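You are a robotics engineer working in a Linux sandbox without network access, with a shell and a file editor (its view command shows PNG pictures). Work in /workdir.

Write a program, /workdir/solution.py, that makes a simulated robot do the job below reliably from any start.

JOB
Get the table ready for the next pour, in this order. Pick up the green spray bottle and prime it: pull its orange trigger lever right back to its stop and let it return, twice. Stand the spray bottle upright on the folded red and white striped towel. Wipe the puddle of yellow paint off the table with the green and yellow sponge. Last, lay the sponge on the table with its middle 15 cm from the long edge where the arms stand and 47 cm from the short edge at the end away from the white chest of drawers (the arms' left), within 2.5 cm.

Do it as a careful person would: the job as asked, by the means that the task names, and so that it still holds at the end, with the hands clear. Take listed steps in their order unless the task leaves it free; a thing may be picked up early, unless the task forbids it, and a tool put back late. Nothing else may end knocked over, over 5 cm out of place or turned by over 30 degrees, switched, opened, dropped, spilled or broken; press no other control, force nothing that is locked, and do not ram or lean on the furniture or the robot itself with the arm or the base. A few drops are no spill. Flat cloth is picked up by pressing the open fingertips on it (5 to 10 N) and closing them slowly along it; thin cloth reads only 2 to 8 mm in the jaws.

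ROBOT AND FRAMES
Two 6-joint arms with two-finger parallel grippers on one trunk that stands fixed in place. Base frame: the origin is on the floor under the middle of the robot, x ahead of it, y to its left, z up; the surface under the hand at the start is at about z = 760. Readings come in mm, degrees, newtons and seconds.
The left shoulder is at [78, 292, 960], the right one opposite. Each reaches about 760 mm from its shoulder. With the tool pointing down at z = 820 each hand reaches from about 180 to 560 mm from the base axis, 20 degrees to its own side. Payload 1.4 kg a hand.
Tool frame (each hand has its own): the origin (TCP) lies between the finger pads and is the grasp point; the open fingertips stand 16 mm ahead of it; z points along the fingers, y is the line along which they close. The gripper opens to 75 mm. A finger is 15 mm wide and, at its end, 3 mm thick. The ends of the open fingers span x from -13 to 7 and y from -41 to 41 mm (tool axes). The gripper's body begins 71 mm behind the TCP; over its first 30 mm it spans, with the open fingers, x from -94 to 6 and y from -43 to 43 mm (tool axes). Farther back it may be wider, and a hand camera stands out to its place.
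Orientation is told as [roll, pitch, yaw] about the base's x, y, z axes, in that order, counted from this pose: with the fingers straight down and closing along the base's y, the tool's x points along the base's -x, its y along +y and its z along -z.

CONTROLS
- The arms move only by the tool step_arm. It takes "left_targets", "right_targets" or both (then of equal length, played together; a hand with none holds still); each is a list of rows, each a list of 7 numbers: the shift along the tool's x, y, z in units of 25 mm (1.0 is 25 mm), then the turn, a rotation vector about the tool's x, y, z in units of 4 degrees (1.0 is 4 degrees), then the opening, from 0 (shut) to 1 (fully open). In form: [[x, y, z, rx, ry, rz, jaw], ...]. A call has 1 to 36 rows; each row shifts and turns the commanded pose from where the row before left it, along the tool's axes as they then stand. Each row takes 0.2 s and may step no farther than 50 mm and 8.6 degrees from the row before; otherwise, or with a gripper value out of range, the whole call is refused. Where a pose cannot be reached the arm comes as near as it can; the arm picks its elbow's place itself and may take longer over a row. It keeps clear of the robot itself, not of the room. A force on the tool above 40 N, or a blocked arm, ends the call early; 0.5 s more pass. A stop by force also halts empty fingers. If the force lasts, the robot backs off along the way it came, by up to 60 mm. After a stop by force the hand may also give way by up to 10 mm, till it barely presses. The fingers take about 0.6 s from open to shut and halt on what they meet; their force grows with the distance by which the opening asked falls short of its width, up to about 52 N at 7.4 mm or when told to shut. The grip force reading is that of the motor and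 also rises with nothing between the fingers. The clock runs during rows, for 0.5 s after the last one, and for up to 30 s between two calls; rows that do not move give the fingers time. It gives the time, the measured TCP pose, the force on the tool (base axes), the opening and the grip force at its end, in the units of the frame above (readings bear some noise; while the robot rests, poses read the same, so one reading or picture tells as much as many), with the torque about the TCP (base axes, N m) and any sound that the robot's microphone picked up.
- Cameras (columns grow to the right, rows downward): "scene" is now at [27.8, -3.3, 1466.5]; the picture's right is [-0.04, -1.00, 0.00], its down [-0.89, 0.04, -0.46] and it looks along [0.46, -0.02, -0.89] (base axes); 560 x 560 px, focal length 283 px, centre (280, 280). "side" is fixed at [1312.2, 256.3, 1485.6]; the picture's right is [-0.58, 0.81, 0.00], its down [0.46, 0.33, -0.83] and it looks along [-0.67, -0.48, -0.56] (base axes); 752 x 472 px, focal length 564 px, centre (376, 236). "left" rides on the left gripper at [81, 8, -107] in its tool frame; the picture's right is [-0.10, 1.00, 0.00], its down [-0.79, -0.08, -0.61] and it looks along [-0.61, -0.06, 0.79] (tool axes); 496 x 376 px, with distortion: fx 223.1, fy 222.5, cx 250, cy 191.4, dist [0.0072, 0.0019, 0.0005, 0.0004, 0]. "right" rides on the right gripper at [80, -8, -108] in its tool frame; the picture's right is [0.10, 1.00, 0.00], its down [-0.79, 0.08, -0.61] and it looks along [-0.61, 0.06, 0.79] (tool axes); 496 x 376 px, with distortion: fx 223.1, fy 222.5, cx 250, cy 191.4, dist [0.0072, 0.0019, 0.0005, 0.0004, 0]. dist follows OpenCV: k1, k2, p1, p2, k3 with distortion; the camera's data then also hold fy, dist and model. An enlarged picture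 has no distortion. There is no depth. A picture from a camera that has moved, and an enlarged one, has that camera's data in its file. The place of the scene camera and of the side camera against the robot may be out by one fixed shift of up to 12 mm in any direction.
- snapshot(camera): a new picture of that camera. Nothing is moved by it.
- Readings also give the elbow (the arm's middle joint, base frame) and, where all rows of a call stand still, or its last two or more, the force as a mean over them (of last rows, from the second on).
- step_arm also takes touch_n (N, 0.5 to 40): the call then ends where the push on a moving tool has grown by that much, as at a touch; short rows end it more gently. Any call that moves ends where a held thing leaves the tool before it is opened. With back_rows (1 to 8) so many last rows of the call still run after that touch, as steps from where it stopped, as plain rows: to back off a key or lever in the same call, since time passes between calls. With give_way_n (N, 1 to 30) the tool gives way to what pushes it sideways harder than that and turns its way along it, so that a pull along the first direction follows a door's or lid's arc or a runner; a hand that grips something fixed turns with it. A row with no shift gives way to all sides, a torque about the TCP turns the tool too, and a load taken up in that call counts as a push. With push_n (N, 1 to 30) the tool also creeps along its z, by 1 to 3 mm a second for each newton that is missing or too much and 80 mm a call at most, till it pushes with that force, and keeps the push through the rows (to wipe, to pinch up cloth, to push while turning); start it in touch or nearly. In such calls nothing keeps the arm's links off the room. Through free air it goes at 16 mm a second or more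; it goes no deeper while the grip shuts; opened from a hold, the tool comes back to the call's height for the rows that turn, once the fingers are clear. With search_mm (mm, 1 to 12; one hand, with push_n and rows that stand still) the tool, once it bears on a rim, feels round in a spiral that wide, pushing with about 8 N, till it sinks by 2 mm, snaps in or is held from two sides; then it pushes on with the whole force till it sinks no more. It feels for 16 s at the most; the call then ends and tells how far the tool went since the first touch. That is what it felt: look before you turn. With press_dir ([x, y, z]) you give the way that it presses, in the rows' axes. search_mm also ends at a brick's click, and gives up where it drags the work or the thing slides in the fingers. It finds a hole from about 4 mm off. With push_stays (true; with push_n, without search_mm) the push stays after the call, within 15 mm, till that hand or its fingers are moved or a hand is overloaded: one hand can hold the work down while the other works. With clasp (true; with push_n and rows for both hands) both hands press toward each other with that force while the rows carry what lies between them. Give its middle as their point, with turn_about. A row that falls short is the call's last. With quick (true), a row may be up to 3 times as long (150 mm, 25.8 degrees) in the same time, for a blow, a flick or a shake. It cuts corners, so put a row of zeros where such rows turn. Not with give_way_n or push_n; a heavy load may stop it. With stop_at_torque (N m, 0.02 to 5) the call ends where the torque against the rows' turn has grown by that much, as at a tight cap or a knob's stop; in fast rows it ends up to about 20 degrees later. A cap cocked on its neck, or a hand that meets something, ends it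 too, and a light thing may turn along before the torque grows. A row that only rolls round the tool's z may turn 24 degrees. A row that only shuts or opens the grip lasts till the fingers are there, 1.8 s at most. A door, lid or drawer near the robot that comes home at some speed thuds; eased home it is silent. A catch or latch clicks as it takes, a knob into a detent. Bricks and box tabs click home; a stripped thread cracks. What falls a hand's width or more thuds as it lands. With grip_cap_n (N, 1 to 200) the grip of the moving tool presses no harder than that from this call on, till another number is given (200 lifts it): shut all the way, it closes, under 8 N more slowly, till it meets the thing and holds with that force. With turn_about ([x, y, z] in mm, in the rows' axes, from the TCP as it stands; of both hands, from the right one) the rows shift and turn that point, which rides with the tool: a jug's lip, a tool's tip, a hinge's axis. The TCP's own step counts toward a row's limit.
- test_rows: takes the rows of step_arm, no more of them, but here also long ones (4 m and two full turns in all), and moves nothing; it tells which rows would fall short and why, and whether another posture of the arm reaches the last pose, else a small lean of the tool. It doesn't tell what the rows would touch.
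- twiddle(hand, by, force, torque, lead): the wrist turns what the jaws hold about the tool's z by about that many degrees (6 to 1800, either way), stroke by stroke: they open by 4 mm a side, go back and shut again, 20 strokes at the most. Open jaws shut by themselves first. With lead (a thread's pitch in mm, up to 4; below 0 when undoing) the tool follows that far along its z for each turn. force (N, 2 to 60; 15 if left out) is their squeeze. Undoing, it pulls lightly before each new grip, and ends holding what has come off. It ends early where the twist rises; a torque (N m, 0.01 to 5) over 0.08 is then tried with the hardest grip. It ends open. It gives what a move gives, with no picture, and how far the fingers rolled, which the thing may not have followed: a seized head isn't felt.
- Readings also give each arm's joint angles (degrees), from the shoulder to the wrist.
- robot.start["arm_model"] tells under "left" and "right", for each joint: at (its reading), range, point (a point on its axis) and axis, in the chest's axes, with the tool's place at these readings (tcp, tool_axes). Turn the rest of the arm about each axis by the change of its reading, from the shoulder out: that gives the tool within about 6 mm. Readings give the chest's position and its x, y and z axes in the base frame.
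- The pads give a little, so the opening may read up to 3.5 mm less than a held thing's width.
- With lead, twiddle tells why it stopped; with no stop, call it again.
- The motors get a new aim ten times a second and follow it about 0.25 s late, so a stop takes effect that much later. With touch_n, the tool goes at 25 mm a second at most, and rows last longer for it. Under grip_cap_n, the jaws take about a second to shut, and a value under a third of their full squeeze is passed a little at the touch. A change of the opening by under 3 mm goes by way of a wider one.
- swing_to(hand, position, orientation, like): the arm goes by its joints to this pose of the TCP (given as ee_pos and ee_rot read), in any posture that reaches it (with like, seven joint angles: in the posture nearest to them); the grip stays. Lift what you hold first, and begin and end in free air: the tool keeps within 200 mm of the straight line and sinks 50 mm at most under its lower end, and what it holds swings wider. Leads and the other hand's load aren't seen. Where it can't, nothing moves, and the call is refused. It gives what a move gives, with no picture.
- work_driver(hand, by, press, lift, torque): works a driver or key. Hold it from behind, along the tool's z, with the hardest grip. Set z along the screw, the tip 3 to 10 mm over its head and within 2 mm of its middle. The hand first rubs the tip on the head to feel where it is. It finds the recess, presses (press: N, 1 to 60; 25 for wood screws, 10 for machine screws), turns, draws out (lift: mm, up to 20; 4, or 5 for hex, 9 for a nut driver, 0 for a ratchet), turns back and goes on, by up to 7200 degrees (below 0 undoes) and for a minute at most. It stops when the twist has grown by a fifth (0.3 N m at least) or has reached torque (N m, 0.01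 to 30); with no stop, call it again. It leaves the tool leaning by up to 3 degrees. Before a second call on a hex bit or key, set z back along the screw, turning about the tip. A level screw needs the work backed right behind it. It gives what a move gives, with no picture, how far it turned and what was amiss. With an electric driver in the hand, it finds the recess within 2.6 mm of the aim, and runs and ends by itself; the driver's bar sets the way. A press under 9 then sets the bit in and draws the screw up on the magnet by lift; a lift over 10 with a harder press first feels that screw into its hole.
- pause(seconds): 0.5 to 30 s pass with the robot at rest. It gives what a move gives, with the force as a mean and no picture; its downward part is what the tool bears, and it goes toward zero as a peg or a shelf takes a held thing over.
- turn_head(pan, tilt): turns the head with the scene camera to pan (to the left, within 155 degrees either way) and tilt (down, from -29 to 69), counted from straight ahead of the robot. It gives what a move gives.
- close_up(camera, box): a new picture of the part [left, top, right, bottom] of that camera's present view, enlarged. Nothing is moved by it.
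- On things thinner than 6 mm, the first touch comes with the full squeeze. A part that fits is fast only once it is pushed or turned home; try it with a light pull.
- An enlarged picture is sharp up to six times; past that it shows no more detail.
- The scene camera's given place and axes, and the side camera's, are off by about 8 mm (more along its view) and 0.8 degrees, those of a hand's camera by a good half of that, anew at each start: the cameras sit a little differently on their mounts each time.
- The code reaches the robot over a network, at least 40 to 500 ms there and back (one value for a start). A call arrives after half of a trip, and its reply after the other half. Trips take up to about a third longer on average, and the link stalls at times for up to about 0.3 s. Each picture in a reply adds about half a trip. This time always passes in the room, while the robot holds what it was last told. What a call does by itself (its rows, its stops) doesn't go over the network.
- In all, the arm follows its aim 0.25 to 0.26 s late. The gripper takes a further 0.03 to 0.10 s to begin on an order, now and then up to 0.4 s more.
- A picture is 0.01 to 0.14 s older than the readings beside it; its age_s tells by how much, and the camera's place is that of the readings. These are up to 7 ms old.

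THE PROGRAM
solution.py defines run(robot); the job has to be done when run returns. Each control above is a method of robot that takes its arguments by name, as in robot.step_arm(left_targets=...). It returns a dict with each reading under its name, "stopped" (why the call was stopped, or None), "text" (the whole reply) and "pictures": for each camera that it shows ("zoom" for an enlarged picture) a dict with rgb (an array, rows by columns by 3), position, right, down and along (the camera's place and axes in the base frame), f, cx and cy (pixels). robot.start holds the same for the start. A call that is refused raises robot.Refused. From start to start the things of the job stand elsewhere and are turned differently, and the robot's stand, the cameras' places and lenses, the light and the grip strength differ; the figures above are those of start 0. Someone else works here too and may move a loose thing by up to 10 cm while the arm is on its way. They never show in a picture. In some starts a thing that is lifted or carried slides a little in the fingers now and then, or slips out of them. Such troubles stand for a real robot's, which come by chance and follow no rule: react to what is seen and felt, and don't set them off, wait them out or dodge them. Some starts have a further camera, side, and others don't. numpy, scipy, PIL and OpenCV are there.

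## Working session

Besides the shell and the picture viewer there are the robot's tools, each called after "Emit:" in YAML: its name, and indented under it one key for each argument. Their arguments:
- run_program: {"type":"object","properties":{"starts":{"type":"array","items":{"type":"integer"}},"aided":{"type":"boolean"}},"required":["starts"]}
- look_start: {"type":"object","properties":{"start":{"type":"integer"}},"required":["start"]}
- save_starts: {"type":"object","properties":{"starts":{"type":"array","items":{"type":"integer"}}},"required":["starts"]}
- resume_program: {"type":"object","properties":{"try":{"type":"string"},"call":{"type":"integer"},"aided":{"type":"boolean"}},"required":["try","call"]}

Start 0 reads:
time_s: 0.0
left_ee_pos: [284.9, 173.6, 1027.4]
left_ee_rot: [-0.5, -0.1, 0.0]
left_ft_force: [0.3, 0.5, 0.8]
left_wrist_torque: [-0.01, 0.0, 0.01]
left_opening: 75.1
left_grasp_force: 0.0
left_joint angles: [25.0, 6.1, 0.0, 87.3, 86.3, 89.6, 25.0]
left_elbow: [101.8, 278.0, 1226.0]
right_ee_pos: [256.0, -97.0, 1001.6]
right_ee_rot: [-0.1, -0.3, 0.1]
right_ft_force: [0.8, 0.2, -0.1]
right_wrist_torque: [-0.01, 0.0, 0.0]
right_opening: 74.9
right_grasp_force: 0.1
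right_joint angles: [40.4, 9.1, 0.0, 89.7, 80.9, 90.3, 40.3]
right_elbow: [106.8, -261.5, 1218.8]
chest position: [0.0, 0.1, 960.0]
chest axes: [[1.0, 0.0004, 0.0], [-0.0004, 1.0, 0.0], [0.0, 0.0, 1.0]]
head pan, tilt: [-2.6, 62.7]
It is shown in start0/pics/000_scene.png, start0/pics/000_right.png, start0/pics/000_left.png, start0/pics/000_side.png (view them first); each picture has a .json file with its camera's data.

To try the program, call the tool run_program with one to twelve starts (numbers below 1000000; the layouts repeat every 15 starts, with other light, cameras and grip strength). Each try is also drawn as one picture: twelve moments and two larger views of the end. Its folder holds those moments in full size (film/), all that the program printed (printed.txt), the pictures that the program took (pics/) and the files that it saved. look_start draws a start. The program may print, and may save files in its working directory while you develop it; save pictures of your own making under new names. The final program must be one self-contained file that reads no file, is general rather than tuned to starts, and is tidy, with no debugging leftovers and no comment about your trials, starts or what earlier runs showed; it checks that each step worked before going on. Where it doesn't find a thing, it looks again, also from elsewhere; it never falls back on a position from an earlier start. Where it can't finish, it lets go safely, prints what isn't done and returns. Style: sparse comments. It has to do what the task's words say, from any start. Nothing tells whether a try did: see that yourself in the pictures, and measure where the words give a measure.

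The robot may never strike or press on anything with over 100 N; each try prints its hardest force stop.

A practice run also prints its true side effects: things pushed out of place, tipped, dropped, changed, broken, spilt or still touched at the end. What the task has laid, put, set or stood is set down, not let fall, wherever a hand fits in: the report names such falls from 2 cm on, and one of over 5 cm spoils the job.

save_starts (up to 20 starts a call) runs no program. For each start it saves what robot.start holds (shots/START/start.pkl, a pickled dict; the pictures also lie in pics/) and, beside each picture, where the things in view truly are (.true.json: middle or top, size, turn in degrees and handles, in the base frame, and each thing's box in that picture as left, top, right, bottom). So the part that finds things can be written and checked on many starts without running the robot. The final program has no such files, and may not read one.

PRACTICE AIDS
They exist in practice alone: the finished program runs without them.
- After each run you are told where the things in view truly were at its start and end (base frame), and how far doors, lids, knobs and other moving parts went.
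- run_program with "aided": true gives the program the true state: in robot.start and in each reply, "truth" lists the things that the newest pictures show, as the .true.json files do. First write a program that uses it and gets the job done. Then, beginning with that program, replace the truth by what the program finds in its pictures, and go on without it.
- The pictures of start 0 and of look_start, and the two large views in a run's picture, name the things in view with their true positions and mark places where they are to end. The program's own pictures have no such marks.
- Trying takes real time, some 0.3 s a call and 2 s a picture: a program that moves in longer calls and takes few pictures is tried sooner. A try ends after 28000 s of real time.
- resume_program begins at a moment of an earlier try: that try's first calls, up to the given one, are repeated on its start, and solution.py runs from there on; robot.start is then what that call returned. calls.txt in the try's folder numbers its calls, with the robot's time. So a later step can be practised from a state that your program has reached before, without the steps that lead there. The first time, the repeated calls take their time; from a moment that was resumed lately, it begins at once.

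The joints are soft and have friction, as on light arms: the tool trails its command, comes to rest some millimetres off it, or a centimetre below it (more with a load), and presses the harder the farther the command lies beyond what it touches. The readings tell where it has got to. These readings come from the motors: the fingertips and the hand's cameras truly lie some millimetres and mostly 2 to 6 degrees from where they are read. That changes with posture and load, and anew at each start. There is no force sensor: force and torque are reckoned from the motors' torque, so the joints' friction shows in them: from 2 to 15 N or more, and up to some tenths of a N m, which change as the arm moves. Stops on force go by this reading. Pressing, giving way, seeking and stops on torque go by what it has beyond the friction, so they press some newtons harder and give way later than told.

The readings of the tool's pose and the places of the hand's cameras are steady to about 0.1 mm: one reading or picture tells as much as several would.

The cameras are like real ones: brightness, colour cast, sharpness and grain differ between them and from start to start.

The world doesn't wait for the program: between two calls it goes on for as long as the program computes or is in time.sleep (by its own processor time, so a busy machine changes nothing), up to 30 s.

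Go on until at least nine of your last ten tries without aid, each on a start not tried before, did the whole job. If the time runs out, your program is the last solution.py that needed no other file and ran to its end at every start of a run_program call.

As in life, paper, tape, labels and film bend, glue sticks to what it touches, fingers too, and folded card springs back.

```bash
cd /workdir && ls -laR . | head -50 && cat start0/pics/*.json | head -150; nproc; free -g; python3 -c "import cv2,scipy,numpy;print(cv2.__version__,scipy.__version__,numpy.__version__)"; pip list 2>/dev/null
```

```text
.:
total 16
drwxr-xr-x  4 agent agent 4096 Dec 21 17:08 .
drwxr-xr-x 22 root  root  4096 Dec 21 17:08 ..
drwxr-xr-x  2 agent agent 4096 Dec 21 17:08 pics
drwxr-xr-x  3 agent agent 4096 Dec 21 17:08 start0

./pics:
total 8
drwxr-xr-x 2 agent agent 4096 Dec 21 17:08 .
drwxr-xr-x 4 agent agent 4096 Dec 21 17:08 ..

./start0:
total 12
drwxr-xr-x 3 agent agent 4096 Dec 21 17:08 .
drwxr-xr-x 4 agent agent 4096 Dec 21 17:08 ..
drwxr-xr-x 2 agent agent 4096 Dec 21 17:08 pics

./start0/pics:
total 1344
drwxr-xr-x 2 agent agent   4096 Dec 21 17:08 .
drwxr-xr-x 3 agent agent   4096 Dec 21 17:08 ..
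-rw-r--r-- 1 agent agent    275 Jan  1  1970 000_left.json
-rw-r--r-- 1 agent agent 232429 Jan  1  1970 000_left.png
-rw-r--r-- 1 agent agent    270 Jan  1  1970 000_right.json
-rw-r--r-- 1 agent agent 221592 Jan  1  1970 000_right.png
-rw-r--r-- 1 agent agent    194 Jan  1  1970 000_scene.json
-rw-r--r-- 1 agent agent 421961 Jan  1  1970 000_scene.png
-rw-r--r-- 1 agent agent    197 Jan  1  1970 000_side.json
-rw-r--r-- 1 agent agent 465884 Jan  1  1970 000_side.png
{"position": [204.1, 182.8, 1133.6], "right": [0.0974, 0.9952, -0.0068], "down": [0.7864, -0.0728, 0.6135], "along": [0.6101, -0.0652, -0.7897], "f": 223.1, "cx": 250.0, "cy": 191.4, "fy": 222.5, "dist": [0.0072, 0.0019, 0.0005, 0.0004, 0], "model": "radial", "age_s": 0.021}{"position": [174.6, -103.8, 1108.0], "right": [-0.0989, 0.9951, 0.0], "down": [0.7833, 0.0779, 0.6167], "along": [0.6137, 0.061, -0.7872], "f": 223.1, "cx": 250.0, "cy": 191.4, "fy": 222.5, "dist": [0.0072, 0.0019, 0.0005, 0.0004, 0], "model": "radial", "age_s": 0.021}{"position": [27.8, -3.3, 1466.5], "right": [-0.0449, -0.999, 0.0], "down": [-0.8878, 0.0399, -0.4586], "along": [0.4581, -0.0206, -0.8887], "f": 282.7, "cx": 280.0, "cy": 280.0, "age_s": 0.046}{"position": [1312.2, 256.3, 1485.6], "right": [-0.5846, 0.8113, 0.0], "down": [0.4569, 0.3292, -0.8263], "along": [-0.6704, -0.4831, -0.5632], "f": 564.1, "cx": 376.0, "cy": 236.0, "age_s": 0.048}2
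               total        used        free      shared  buff/cache   available
Mem:               3           0           3           0           0           3
Swap:              0           0           0
4.12.0 1.16.1 2.3.5
```

View /workdir/start0/pics/000_scene.png

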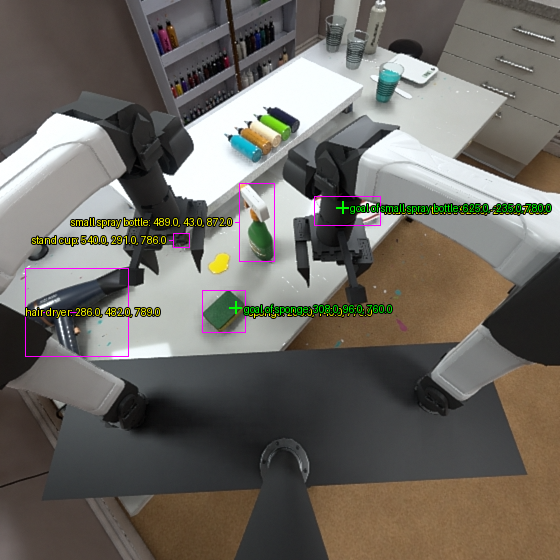

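View /workdir/start0/pics/000_side.png

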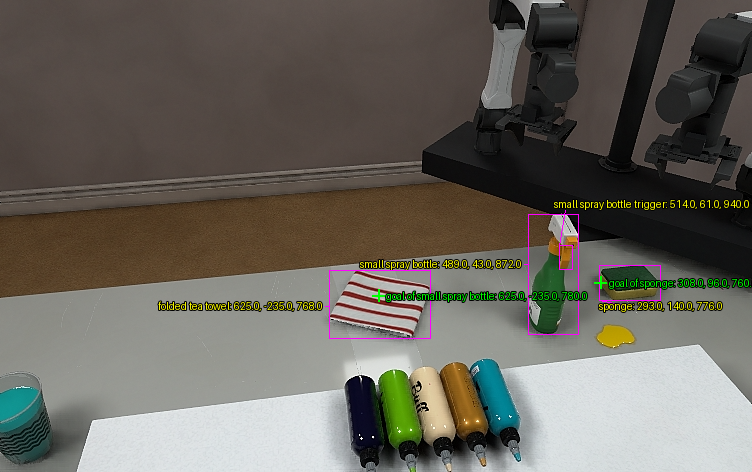

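View /workdir/start0/pics/000_left.png

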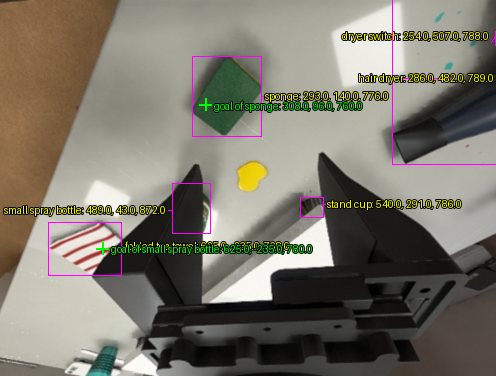

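View /workdir/start0/pics/000_right.png

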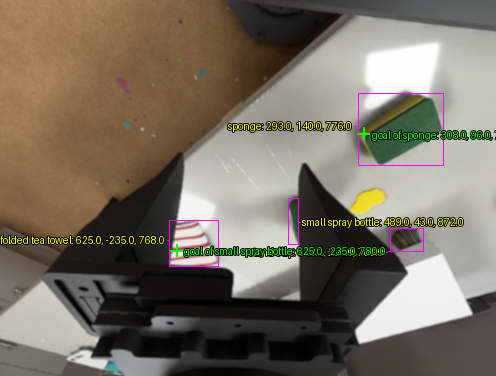

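Emit:
save_starts:
  starts: [0,1,2,3,4,5,6,7,8,9,10,11,12,13,14,15,16,17,18,19]

```text
shots/0: start.pkl, pics/000_scene.true.json, pics/000_right.true.json, pics/000_left.true.json, pics/000_side.true.json
shots/1: start.pkl, pics/000_scene.true.json, pics/000_right.true.json, pics/000_left.true.json, pics/000_side.true.json
shots/2: start.pkl, pics/000_scene.true.json, pics/000_right.true.json, pics/000_left.true.json, pics/000_side.true.json
shots/3: start.pkl, pics/000_scene.true.json, pics/000_right.true.json, pics/000_left.true.json, pics/000_side.true.json
shots/4: start.pkl, pics/000_scene.true.json, pics/000_right.true.json, pics/000_left.true.json, pics/000_side.true.json
shots/5: start.pkl, pics/000_scene.true.json, pics/000_right.true.json, pics/000_left.true.json, pics/000_side.true.json
shots/6: start.pkl, pics/000_scene.true.json, pics/000_right.true.json, pics/000_left.true.json, pics/000_side.true.json
shots/7: start.pkl, pics/000_scene.true.json, pics/000_right.true.json, pics/000_left.true.json, pics/000_side.true.json
shots/8: start.pkl, pics/000_scene.true.json, pics/000_right.true.json, pics/000_left.true.json, pics/000_side.true.json
shots/9: start.pkl, pics/000_scene.true.json, pics/000_right.true.json, pics/000_left.true.json, pics/000_side.true.json
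shots/10: start.pkl, pics/000_scene.true.json, pics/000_right.true.json, pics/000_left.true.json, pics/000_side.true.json
shots/11: start.pkl, pics/000_scene.true.json, pics/000_right.true.json, pics/000_left.true.json, pics/000_side.true.json
shots/12: start.pkl, pics/000_scene.true.json, pics/000_right.true.json, pics/000_left.true.json, pics/000_side.true.json
shots/13: start.pkl, pics/000_scene.true.json, pics/000_right.true.json, pics/000_left.true.json, pics/000_side.true.json
shots/14: start.pkl, pics/000_scene.true.json, pics/000_right.true.json, pics/000_left.true.json, pics/000_side.true.json
shots/15: start.pkl, pics/000_scene.true.json, pics/000_right.true.json, pics/000_left.true.json, pics/000_side.true.json
shots/16: start.pkl, pics/000_scene.true.json, pics/000_right.true.json, pics/000_left.true.json, pics/000_side.true.json
shots/17: start.pkl, pics/000_scene.true.json, pics/000_right.true.json, pics/000_left.true.json, pics/000_side.true.json
shots/18: start.pkl, pics/000_scene.true.json, pics/000_right.true.json, pics/000_left.true.json, pics/000_side.true.json
shots/19: start.pkl, pics/000_scene.true.json, pics/000_right.true.json, pics/000_left.true.json, pics/000_side.true.json
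```

```bash
cd /workdir && ls shots/0 shots/0/pics; cat shots/0/pics/000_scene.true.json; echo; cat shots/0/pics/000_side.true.json; echo; python3 -c "
import pickle,pprint
d=pickle.load(open('shots/0/start.pkl','rb'))
for k,v in d.items():
    if k=='pictures':
        for c,p in v.items(): print(c,{a:(b if a!='rgb' else b.shape) for a,b in p.items()})
    else: print(k,':',v)
"
```

```text
shots/0:
pics
start.pkl

shots/0/pics:
000_left.json
000_left.png
000_left.true.json
000_right.json
000_right.png
000_right.true.json
000_scene.json
000_scene.png
000_scene.true.json
000_side.json
000_side.png
000_side.true.json
{"time_s": 0.0, "things": [{"name": "small spray bottle", "centre": [489.0, 43.0, 872.0], "size": [99.0, 52.0, 225.0], "yaw": -145.0, "tilt": 0, "foot_top_z": [760.0, 985.0], "box": [239, 183, 274, 261]}, {"name": "small spray bottle trigger", "centre": [514.0, 61.0, 940.0], "handles": [[520.0, 64.0, 935.0]], "moves": "turns", "axis": [-0.57, 0.82, 0.0], "pivot": [511.0, 58.0, 963.0], "now": -0.0, "shut_open": [0.0, 20.0]}, {"name": "folded tea towel", "centre": [625.0, -235.0, 768.0], "size": [158.0, 164.0, 17.0], "yaw": 18.0, "tilt": 0, "foot_top_z": [759.0, 777.0], "box": [314, 196, 380, 225]}, {"name": "sponge", "centre": [293.0, 140.0, 776.0], "corners": [[346.0, 130.0, 763.0], [282.0, 193.0, 763.0], [240.0, 151.0, 763.0], [303.0, 87.0, 789.0]], "top_z": 792.0, "box": [202, 290, 245, 332]}, {"name": "table front edge", "top": [605.0, -244.0, 760.0], "size": [1100.0, 240.0], "yaw": -45.0}, {"name": "stand cup", "centre": [540.0, 291.0, 786.0], "size": [58.0, 56.0, 51.0], "yaw": -35.0, "tilt": 180, "foot_top_z": [760.0, 811.0], "box": [173, 233, 189, 247]}, {"name": "dryer switch", "centre": [254.0, 507.0, 788.0], "handles": [[256.0, 504.0, 788.0]], "moves":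 "slides", "axis": [0.92, 0.4, 0.04], "now": -0.0, "shut_open": [0.0, 16.0]}, {"name": "hair dryer", "centre": [286.0, 482.0, 789.0], "size": [222.0, 218.0, 77.0], "yaw": -58.0, "tilt": 7, "foot_top_z": [732.0, 847.0], "box": [25, 268, 128, 356]}]}
{"time_s": 0.0, "things": [{"name": "small spray bottle", "centre": [489.0, 43.0, 872.0], "size": [99.0, 52.0, 225.0], "yaw": -145.0, "tilt": 0, "foot_top_z": [760.0, 985.0], "box": [528, 214, 578, 334]}, {"name": "small spray bottle trigger", "centre": [514.0, 61.0, 940.0], "handles": [[520.0, 64.0, 935.0]], "moves": "turns", "axis": [-0.57, 0.82, 0.0], "pivot": [511.0, 58.0, 963.0], "now": -0.0, "shut_open": [0.0, 20.0], "box": [559, 245, 572, 269]}, {"name": "folded tea towel", "centre": [625.0, -235.0, 768.0], "size": [158.0, 164.0, 17.0], "yaw": 18.0, "tilt": 0, "foot_top_z": [759.0, 777.0], "box": [329, 270, 430, 338]}, {"name": "sponge", "centre": [293.0, 140.0, 776.0], "corners": [[346.0, 130.0, 763.0], [282.0, 193.0, 763.0], [240.0, 151.0, 763.0], [303.0, 87.0, 789.0]], "top_z": 792.0, "box": [599, 265, 660, 300]}, {"name": "table front edge", "top": [605.0, -244.0, 760.0], "size": [1100.0, 240.0], "yaw": -45.0}, {"name": "stand cup", "centre": [540.0, 291.0, 786.0], "size": [58.0, 56.0, 51.0], "yaw": -35.0, "tilt": 180, "foot_top_z": [760.0, 811.0]}, {"name": "dryer switch", "centre": [254.0, 507.0, 788.0], "handles": [[256.0, 504.0, 788.0]], "moves": "slides", "axis": [0.92, 0.4, 0.04], "now": -0.0, "shut_open": [0.0, 16.0]}, {"name": "hair dryer", "centre": [286.0, 482.0, 789.0], "size": [222.0, 218.0, 77.0], "yaw": -58.0, "tilt": 7, "foot_top_z": [732.0, 847.0]}]}
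stopped : None
text : time_s: 0.0
left_ee_pos: [284.9, 173.6, 1027.4]
left_ee_rot: [-0.5, -0.1, 0.0]
left_ft_force: [0.3, 0.5, 0.8]
left_wrist_torque: [-0.01, 0.0, 0.01]
left_opening: 75.1
left_grasp_force: 0.0
left_joint angles: [25.0, 6.1, 0.0, 87.3, 86.3, 89.6, 25.0]
left_elbow: [101.8, 278.0, 1226.0]
right_ee_pos: [256.0, -97.0, 1001.6]
right_ee_rot: [-0.1, -0.3, 0.1]
right_ft_force: [0.8, 0.2, -0.1]
right_wrist_torque: [-0.01, 0.0, 0.0]
right_opening: 74.9
right_grasp_force: 0.1
right_joint angles: [40.4, 9.1, 0.0, 89.7, 80.9, 90.3, 40.3]
right_elbow: [106.8, -261.5, 1218.8]
chest position: [0.0, 0.1, 960.0]
chest axes: [[1.0, 0.0004, 0.0], [-0.0004, 1.0, 0.0], [0.0, 0.0, 1.0]]
head pan, tilt: [-2.6, 62.7]
time_s : 0.0
left_ee_pos : [284.9, 173.6, 1027.4]
left_ee_rot : [-0.5, -0.1, 0.0]
left_ft_force : [0.3, 0.5, 0.8]
left_wrist_torque : [-0.01, 0.0, 0.01]
left_opening : 75.1
left_grasp_force : 0.0
left_joint angles : [25.0, 6.1, 0.0, 87.3, 86.3, 89.6, 25.0]
left_elbow : [101.8, 278.0, 1226.0]
right_ee_pos : [256.0, -97.0, 1001.6]
right_ee_rot : [-0.1, -0.3, 0.1]
right_ft_force : [0.8, 0.2, -0.1]
right_wrist_torque : [-0.01, 0.0, 0.0]
right_opening : 74.9
right_grasp_force : 0.1
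right_joint angles : [40.4, 9.1, 0.0, 89.7, 80.9, 90.3, 40.3]
right_elbow : [106.8, -261.5, 1218.8]
chest position : [0.0, 0.1, 960.0]
chest axes : [[1.0, 0.0004, 0.0], [-0.0004, 1.0, 0.0], [0.0, 0.0, 1.0]]
head pan, tilt : [-2.6, 62.7]
scene {'position': array([  27.8,   -3.3, 1466.5]), 'right': array([-0.0449, -0.999 ,  0.    ]), 'down': array([-0.8878,  0.0399, -0.4586]), 'along': array([ 0.4581, -0.0206, -0.8887]), 'f': 282.7, 'cx': 280.0, 'cy': 280.0, 'age_s': 0.046, 'rgb': (560, 560, 3)}
right {'position': array([ 174.6, -103.8, 1108. ]), 'right': array([-0.0989,  0.9951,  0.    ]), 'down': array([0.7833, 0.0779, 0.6167]), 'along': array([ 0.6137,  0.061 , -0.7872]), 'f': 223.1, 'cx': 250.0, 'cy': 191.4, 'fy': 222.5, 'dist': array([0.0072, 0.0019, 0.0005, 0.0004, 0.    ]), 'model': 'radial', 'age_s': 0.021, 'rgb': (376, 496, 3)}
left {'position': array([ 204.1,  182.8, 1133.6]), 'right': array([ 0.0974,  0.9952, -0.0068]), 'down': array([ 0.7864, -0.0728,  0.6135]), 'along': array([ 0.6101, -0.0652, -0.7897]), 'f': 223.1, 'cx': 250.0, 'cy': 191.4, 'fy': 222.5, 'dist': array([0.0072, 0.0019, 0.0005, 0.0004, 0.    ]), 'model': 'radial', 'age_s': 0.021, 'rgb': (376, 496, 3)}
side {'position': array([1312.2,  256.3, 1485.6]), 'right': array([-0.5846,  0.8113,  0.    ]), 'down': array([ 0.4569,  0.3292, -0.8263]), 'along': array([-0.6704, -0.4831, -0.5632]), 'f': 564.1, 'cx': 376.0, 'cy': 236.0, 'age_s': 0.048, 'rgb': (472, 752, 3)}
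arm_model : {'left': {'at': [24.98, 6.09, 0.0, 87.31, 86.33, 89.57, 24.97], 'range': [[-148.0, 173.0], [-88.0, 118.0], [0.0, 0.0], [2.0, 175.0], [-88.0, 88.0], [2.0, 178.0], [-118.0, 118.0]], 'point': [[60.0, 300.0, -40.9], [78.1, 291.5, 0.0], [78.1, 291.5, 0.0], [103.5, 279.7, 262.5], [328.4, 174.9, 307.8], [364.6, 158.1, 234.0], [328.8, 174.5, 198.6]], 'axis': [[0.0, 0.0, -1.0], [0.4223, 0.9065, 0.0], [0.0, 0.0, 0.0], [0.4223, 0.9065, 0.0], [0.4223, 0.9065, 0.0], [0.9064, -0.4223, 0.0046], [-0.0011, 0.0087, 1.0]], 'slides': [False, False, False, False, False, False, False], 'tcp': [284.9, 173.3, 67.5], 'tool_axes': [[-1.0, 0.0001, -0.0011], [0.0001, 1.0, -0.0087], [0.0011, -0.0087, -1.0]]}, 'right': {'at': [40.36, 9.15, 0.0, 89.72, 80.91, 90.25, 40.29], 'range': [[-148.0, 173.0], [-88.0, 118.0], [0.0, 0.0], [2.0, 175.0], [-88.0, 88.0], [2.0, 178.0], [-118.0, 118.0]], 'point': [[60.0, -300.0, -40.9], [75.2, -287.0, 0.0], [75.2, -287.0, 0.0], [107.2, -259.9, 260.6], [298.7, -97.1, 282.1], [329.0, -71.4, 208.3], [299.2, -97.0, 172.8]], 'axis': [[0.0, 0.0, 1.0], [-0.6476, 0.762, 0.0], [0.0, 0.0, 0.0], [-0.6476, 0.762, 0.0], [-0.6476, 0.762, 0.0], [-0.762, -0.6476, -0.0039], [0.0058, -0.0009, -1.0]], 'slides': [False, False, False, False, False, False, False], 'tcp': [255.9, -97.1, 41.6], 'tool_axes': [[-1.0, -0.0013, -0.0058], [-0.0013, 1.0, -0.0009], [0.0058, -0.0009, -1.0]]}}
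```

```bash
cd /workdir && mkdir -p dev view && cat > dev/montage.py <<'E'
import pickle,cv2,numpy as np,json,sys
ims=[]
for s in range(20):
    d=pickle.load(open(f'shots/{s}/start.pkl','rb'))
    print(s,list(d['pictures']),d['left_ee_pos'],d['right_ee_pos'],d['head pan, tilt'],d['pictures']['scene']['position'],d['pictures']['scene']['f'],d['pictures']['scene']['rgb'].shape)
    T={}
    for c in d['pictures']:
        for t in json.load(open(f'shots/{s}/pics/000_{c}.true.json'))['things']: T[t['name']]=t
    for n,t in T.items():
        print('    ',n,t.get('centre',t.get('top')),t.get('yaw'),t.get('size'),t.get('corners',''))
    im=d['pictures']['scene']['rgb'][:,:,::-1].copy()
    cv2.putText(im,str(s),(5,30),0,1,(0,255,255),2)
    ims.append(im)
for k in range(0,15,6):
    a=ims[k:k+6]
    cv2.imwrite(f'view/m{k}.png',np.vstack([np.hstack(a[:3]),np.hstack(a[3:])]))
E
python3 dev/montage.py
```

```text
0 ['scene', 'right', 'left', 'side'] [284.9, 173.6, 1027.4] [256.0, -97.0, 1001.6] [-2.6, 62.7] [  27.8   -3.3 1466.5] 282.7 (560, 560, 3)
     small spray bottle [489.0, 43.0, 872.0] -145.0 [99.0, 52.0, 225.0] 
     small spray bottle trigger [514.0, 61.0, 940.0] None None 
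     folded tea towel [625.0, -235.0, 768.0] 18.0 [158.0, 164.0, 17.0] 
     sponge [293.0, 140.0, 776.0] None None [[346.0, 130.0, 763.0], [282.0, 193.0, 763.0], [240.0, 151.0, 763.0], [303.0, 87.0, 789.0]]
     table front edge [605.0, -244.0, 760.0] -45.0 [1100.0, 240.0] 
     stand cup [540.0, 291.0, 786.0] -35.0 [58.0, 56.0, 51.0] 
     dryer switch [254.0, 507.0, 788.0] None None 
     hair dryer [286.0, 482.0, 789.0] -58.0 [222.0, 218.0, 77.0] 
1 ['scene', 'right', 'left', 'side'] [344.5, 261.0, 1002.0] [260.8, -83.2, 1001.9] [12.9, 60.6] [  29.    17.2 1469.3] 274.0 (560, 560, 3)
     small spray bottle [405.0, 26.0, 872.0] -58.0 [99.0, 52.0, 225.0] 
     small spray bottle trigger [388.0, 52.0, 940.0] None None 
     folded tea towel [641.0, -161.0, 768.0] 21.0 [158.0, 164.0, 17.0] 
     sponge [286.0, 170.0, 776.0] None None [[339.0, 160.0, 763.0], [276.0, 223.0, 763.0], [234.0, 181.0, 763.0], [297.0, 118.0, 789.0]]
     table front edge [605.0, -173.0, 760.0] -45.0 [1100.0, 240.0] 
     stand cup [540.0, 361.0, 786.0] -35.0 [58.0, 56.0, 51.0] 
     hair dryer [286.0, 552.0, 789.0] -58.0 [222.0, 218.0, 77.0] 
2 ['scene', 'right', 'left', 'side'] [326.6, 222.9, 1001.7] [260.4, -83.8, 1001.5] [8.1, 59.0] [  32.6   11.2 1471.4] 212.2 (560, 560, 3)
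     small spray bottle [393.0, 74.0, 872.0] 11.0 [99.0, 52.0, 225.0] 
     small spray bottle trigger [363.0, 69.0, 940.0] None None 
     folded tea towel [423.0, -187.0, 768.0] -178.0 [158.0, 164.0, 17.0] 
     sponge [442.0, 209.0, 776.0] None None [[472.0, 164.0, 763.0], [472.0, 254.0, 763.0], [412.0, 254.0, 763.0], [412.0, 164.0, 789.0]]
     table front edge [355.0, -300.0, 760.0] -90.0 [1100.0, 240.0] 
     stand cup [687.0, 123.0, 786.0] -80.0 [58.0, 56.0, 51.0] 
3 ['scene', 'right', 'left', 'side'] [305.0, 132.0, 1002.0] [257.5, -93.3, 1001.7] [-5.5, 61.0] [  30.1   -7.3 1468.8] 281.5 (560, 560, 3)
     small spray bottle [453.0, -8.0, 872.0] 12.0 [99.0, 52.0, 225.0] 
     small spray bottle trigger [423.0, -14.0, 940.0] None None 
     folded tea towel [588.0, -220.0, 768.0] 10.0 [158.0, 164.0, 17.0] 
     sponge [339.0, 55.0, 776.0] None None [[392.0, 45.0, 763.0], [329.0, 108.0, 763.0], [287.0, 66.0, 763.0], [350.0, 2.0, 789.0]]
     table front edge [605.0, -244.0, 760.0] -45.0 [1100.0, 240.0] 
     stand cup [540.0, 291.0, 786.0] -35.0 [58.0, 56.0, 51.0] 
     dryer switch [254.0, 507.0, 788.0] None None 
4 ['scene', 'right', 'left', 'side'] [303.2, 142.5, 1002.1] [311.2, -119.0, 1002.7] [-5.0, 63.0] [  26.9   -6.5 1466.1] 282.4 (560, 560, 3)
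     small spray bottle [488.0, 33.0, 872.0] -76.0 [99.0, 52.0, 225.0] 
     small spray bottle trigger [480.0, 63.0, 940.0] None None 
     folded tea towel [472.0, -266.0, 768.0] -83.0 [158.0, 164.0, 17.0] 
     sponge [478.0, 191.0, 776.0] None None [[508.0, 146.0, 763.0], [508.0, 236.0, 763.0], [448.0, 236.0, 763.0], [448.0, 146.0, 789.0]]
     table front edge [405.0, -250.0, 760.0] -90.0 [1100.0, 240.0] 
5 ['scene', 'right', 'left', 'side'] [288.0, 166.7, 1030.7] [263.7, -73.1, 1002.0] [4.8, 50.7] [  44.2    7.6 1483.8] 229.8 (560, 560, 3)
     small spray bottle [431.0, 46.0, 872.0] 52.0 [99.0, 52.0, 225.0] 
     small spray bottle trigger [412.0, 22.0, 940.0] None None 
     folded tea towel [433.0, -177.0, 768.0] -138.0 [158.0, 164.0, 17.0] 
     sponge [473.0, 173.0, 776.0] None None [[503.0, 128.0, 763.0], [503.0, 218.0, 763.0], [443.0, 218.0, 763.0], [443.0, 128.0, 789.0]]
     table front edge [405.0, -300.0, 760.0] -90.0 [1100.0, 240.0] 
6 ['scene', 'right', 'left', 'side'] [321.6, 229.7, 1001.4] [265.4, -67.4, 1001.9] [-8.0, 60.4] [  30.5  -10.8 1469.5] 224.6 (560, 560, 3)
     small spray bottle [451.0, 31.0, 872.0] -51.0 [99.0, 52.0, 225.0] 
     small spray bottle trigger [432.0, 54.0, 940.0] None None 
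     folded tea towel [441.0, -270.0, 768.0] 177.0 [158.0, 164.0, 17.0] 
     sponge [377.0, 203.0, 776.0] None None [[407.0, 158.0, 763.0], [407.0, 248.0, 763.0], [347.0, 248.0, 763.0], [347.0, 158.0, 789.0]]
     table front edge [405.0, -250.0, 760.0] -90.0 [1100.0, 240.0] 
7 ['scene', 'right', 'left', 'side'] [301.9, 145.6, 1003.6] [308.8, -124.0, 1002.3] [-7.4, 56.1] [  36.8  -10.7 1475.5] 236.7 (560, 560, 3)
     small spray bottle [501.0, -7.0, 872.0] 172.0 [99.0, 52.0, 225.0] 
     small spray bottle trigger [532.0, -11.0, 940.0] None None 
     folded tea towel [447.0, -306.0, 768.0] 140.0 [158.0, 164.0, 17.0] 
     sponge [431.0, 225.0, 776.0] None None [[461.0, 180.0, 763.0], [461.0, 270.0, 763.0], [401.0, 270.0, 763.0], [401.0, 180.0, 789.0]]
     table front edge [405.0, -300.0, 760.0] -90.0 [1100.0, 240.0] 
8 ['scene', 'right', 'left', 'side'] [257.5, 87.4, 1002.1] [308.6, -128.8, 1002.3] [-2.2, 65.7] [  23.1   -2.7 1462.8] 221.5 (560, 560, 3)
     small spray bottle [353.0, -64.0, 872.0] 156.0 [99.0, 52.0, 225.0] 
     small spray bottle trigger [381.0, -76.0, 940.0] None None 
     folded tea towel [405.0, -271.0, 768.0] -140.0 [158.0, 164.0, 17.0] 
     sponge [367.0, 146.0, 776.0] None None [[397.0, 101.0, 763.0], [397.0, 191.0, 763.0], [337.0, 191.0, 763.0], [337.0, 101.0, 789.0]]
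     table front edge [355.0, -300.0, 760.0] -90.0 [1100.0, 240.0] 
     teal paint bottle [724.0, -208.0, 870.0] -91.0 [44.0, 43.0, 122.0] 
     gold paint bottle [723.0, -253.0, 870.0] -91.0 [44.0, 43.0, 122.0] 
9 ['scene', 'right', 'left', 'side'] [298.1, 153.3, 1001.6] [263.1, -74.5, 1002.0] [4.4, 66.3] [  21.8    5.2 1462. ] 268.9 (560, 560, 3)
     small spray bottle [412.0, 0.0, 872.0] 0.0 [99.0, 52.0, 225.0] 
     small spray bottle trigger [381.0, 0.0, 940.0] None None 
     folded tea towel [298.0, -172.0, 768.0] -111.0 [158.0, 164.0, 17.0] 
     sponge [328.0, 93.0, 776.0] None None [[358.0, 48.0, 763.0], [358.0, 138.0, 763.0], [298.0, 138.0, 763.0], [298.0, 48.0, 789.0]]
     table front edge [305.0, -300.0, 760.0] -90.0 [1100.0, 240.0] 
     stand cup [638.0, 123.0, 786.0] -80.0 [58.0, 56.0, 51.0] 
     teal paint bottle [674.0, -208.0, 870.0] -91.0 [44.0, 43.0, 122.0] 
10 ['scene', 'right', 'left', 'side'] [290.6, 162.8, 1001.8] [254.9, -102.2, 1029.7] [-3.6, 60.7] [  30.6   -4.8 1469.2] 278.4 (560, 560, 3)
     small spray bottle [422.0, -1.0, 872.0] -24.0 [99.0, 52.0, 225.0] 
     small spray bottle trigger [394.0, 12.0, 940.0] None None 
     folded tea towel [374.0, -219.0, 768.0] -66.0 [158.0, 164.0, 17.0] 
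     sponge [347.0, 119.0, 776.0] None None [[377.0, 74.0, 763.0], [377.0, 164.0, 763.0], [317.0, 164.0, 763.0], [317.0, 74.0, 789.0]]
     table front edge [355.0, -300.0, 760.0] -90.0 [1100.0, 240.0] 
11 ['scene', 'right', 'left', 'side'] [311.3, 244.3, 1001.3] [266.6, -62.2, 1002.2] [-1.1, 62.3] [ 2.840e+01 -1.400e+00  1.467e+03] 243.3 (560, 560, 3)
     small spray bottle [325.0, 81.0, 872.0] -106.0 [99.0, 52.0, 225.0] 
     small spray bottle trigger [334.0, 111.0, 940.0] None None 
     folded tea towel [408.0, -101.0, 768.0] 129.0 [158.0, 164.0, 17.0] 
     sponge [361.0, 231.0, 776.0] None None [[391.0, 186.0, 763.0], [391.0, 276.0, 763.0], [331.0, 276.0, 763.0], [331.0, 186.0, 789.0]]
     table front edge [305.0, -250.0, 760.0] -90.0 [1100.0, 240.0] 
     stand cup [638.0, 173.0, 786.0] -80.0 [58.0, 56.0, 51.0] 
     teal paint bottle [674.0, -158.0, 870.0] -91.0 [44.0, 43.0, 122.0] 
     gold paint bottle [673.0, -202.0, 870.0] -91.0 [44.0, 43.0, 122.0] 
12 ['scene', 'right', 'left', 'side'] [251.0, 107.2, 1028.5] [304.0, -138.4, 1001.9] [-10.1, 57.7] [  33.9  -14.3 1473.3] 282.0 (560, 560, 3)
     small spray bottle [462.0, 0.0, 872.0] 0.0 [99.0, 52.0, 225.0] 
     small spray bottle trigger [431.0, 0.0, 940.0] None None 
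     folded tea towel [326.0, -163.0, 768.0] -117.0 [158.0, 164.0, 17.0] 
     sponge [390.0, 91.0, 776.0] None None [[420.0, 46.0, 763.0], [420.0, 136.0, 763.0], [360.0, 136.0, 763.0], [360.0, 46.0, 789.0]]
     table front edge [355.0, -300.0, 760.0] -90.0 [1100.0, 240.0] 
     teal paint bottle [724.0, -208.0, 870.0] -91.0 [44.0, 43.0, 122.0] 
     gold paint bottle [723.0, -253.0, 870.0] -91.0 [44.0, 43.0, 122.0] 
13 ['scene', 'right', 'left', 'side'] [313.2, 238.5, 1001.7] [268.2, -48.2, 1002.3] [-0.3, 57.7] [ 3.5200e+01 -4.0000e-01  1.4732e+03] 262.5 (560, 560, 3)
     small spray bottle [346.0, 49.0, 872.0] 67.0 [99.0, 52.0, 225.0] 
     small spray bottle trigger [334.0, 21.0, 940.0] None None 
     folded tea towel [429.0, -123.0, 768.0] -94.0 [158.0, 164.0, 17.0] 
     sponge [364.0, 288.0, 776.0] None None [[394.0, 243.0, 763.0], [394.0, 333.0, 763.0], [334.0, 333.0, 763.0], [334.0, 243.0, 789.0]]
     table front edge [355.0, -250.0, 760.0] -90.0 [1100.0, 240.0] 
     stand cup [688.0, 173.0, 786.0] -80.0 [58.0, 56.0, 51.0] 
14 ['scene', 'right', 'left', 'side'] [309.8, 128.5, 1002.9] [271.7, -448.3, 1000.6] [-8.3, 62.5] [  27.3  -10.7 1466.9] 235.4 (560, 560, 3)
     small spray bottle [402.0, -12.0, 872.0] 173.0 [99.0, 52.0, 225.0] 
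     small spray bottle trigger [432.0, -16.0, 940.0] None None 
     folded tea towel [537.0, -197.0, 768.0] -3.0 [158.0, 164.0, 17.0] 
     sponge [327.0, 116.0, 776.0] None None [[379.0, 106.0, 763.0], [316.0, 169.0, 763.0], [274.0, 127.0, 763.0], [337.0, 63.0, 789.0]]
     table front edge [605.0, -244.0, 760.0] -45.0 [1100.0, 240.0] 
     stand cup [540.0, 291.0, 786.0] -35.0 [58.0, 56.0, 51.0] 
     hair dryer [286.0, 482.0, 789.0] -58.0 [222.0, 218.0, 77.0] 
15 ['scene', 'right', 'left', 'side'] [304.9, 136.4, 1002.5] [258.1, -90.8, 1001.5] [-3.5, 64.9] [  24.3   -4.3 1463.9] 260.2 (560, 560, 3)
     small spray bottle [489.0, 43.0, 872.0] -145.0 [99.0, 52.0, 225.0] 
     small spray bottle trigger [514.0, 61.0, 940.0] None None 
     folded tea towel [625.0, -235.0, 768.0] 18.0 [158.0, 164.0, 17.0] 
     sponge [293.0, 140.0, 776.0] None None [[346.0, 130.0, 763.0], [282.0, 193.0, 763.0], [240.0, 151.0, 763.0], [303.0, 87.0, 789.0]]
     table front edge [605.0, -244.0, 760.0] -45.0 [1100.0, 240.0] 
     stand cup [540.0, 291.0, 786.0] -35.0 [58.0, 56.0, 51.0] 
     hair dryer [286.0, 482.0, 789.0] -58.0 [222.0, 218.0, 77.0] 
16 ['scene', 'right', 'left', 'side'] [285.5, 171.1, 1032.4] [287.2, -423.6, 998.0] [6.4, 60.9] [  30.     8.5 1468.8] 254.3 (560, 560, 3)
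     small spray bottle [405.0, 26.0, 872.0] -58.0 [99.0, 52.0, 225.0] 
     small spray bottle trigger [388.0, 52.0, 940.0] None None 
     folded tea towel [641.0, -160.0, 768.0] 21.0 [158.0, 164.0, 17.0] 
     sponge [286.0, 171.0, 776.0] None None [[339.0, 160.0, 763.0], [276.0, 223.0, 763.0], [233.0, 181.0, 763.0], [297.0, 118.0, 789.0]]
     table front edge [605.0, -173.0, 760.0] -45.0 [1100.0, 240.0] 
17 ['scene', 'right', 'left', 'side'] [293.2, 160.7, 1001.9] [266.6, -54.7, 1001.9] [-4.3, 65.4] [  23.3   -5.3 1463.1] 220.4 (560, 560, 3)
     small spray bottle [393.0, 74.0, 872.0] 11.0 [99.0, 52.0, 225.0] 
     small spray bottle trigger [363.0, 69.0, 940.0] None None 
     folded tea towel [423.0, -187.0, 768.0] -178.0 [158.0, 164.0, 17.0] 
     sponge [442.0, 209.0, 776.0] None None [[472.0, 164.0, 763.0], [472.0, 254.0, 763.0], [412.0, 254.0, 763.0], [412.0, 164.0, 789.0]]
     table front edge [355.0, -300.0, 760.0] -90.0 [1100.0, 240.0] 
18 ['scene', 'right', 'left', 'side'] [254.1, 96.4, 1001.7] [261.4, -80.9, 1002.1] [-0.2, 63.4] [ 2.6700e+01 -3.0000e-01  1.4656e+03] 224.2 (560, 560, 3)
     small spray bottle [453.0, -8.0, 872.0] 12.0 [99.0, 52.0, 225.0] 
     small spray bottle trigger [423.0, -15.0, 940.0] None None 
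     folded tea towel [588.0, -221.0, 768.0] 10.0 [158.0, 164.0, 17.0] 
     sponge [339.0, 55.0, 776.0] None None [[392.0, 45.0, 763.0], [329.0, 108.0, 763.0], [287.0, 66.0, 763.0], [350.0, 2.0, 789.0]]
     table front edge [605.0, -244.0, 760.0] -45.0 [1100.0, 240.0] 
     stand cup [540.0, 291.0, 786.0] -35.0 [58.0, 56.0, 51.0] 
19 ['scene', 'right', 'left', 'side'] [293.6, 159.1, 1002.1] [313.1, -120.4, 1002.0] [-4.1, 63.1] [  27.    -5.3 1465.9] 270.4 (560, 560, 3)
     small spray bottle [488.0, 33.0, 872.0] -76.0 [99.0, 52.0, 225.0] 
     small spray bottle trigger [480.0, 63.0, 940.0] None None 
     folded tea towel [472.0, -266.0, 768.0] -83.0 [158.0, 164.0, 17.0] 
     sponge [478.0, 191.0, 776.0] None None [[508.0, 146.0, 763.0], [508.0, 236.0, 763.0], [448.0, 236.0, 763.0], [448.0, 146.0, 789.0]]
     table front edge [405.0, -250.0, 760.0] -90.0 [1100.0, 240.0] 
```

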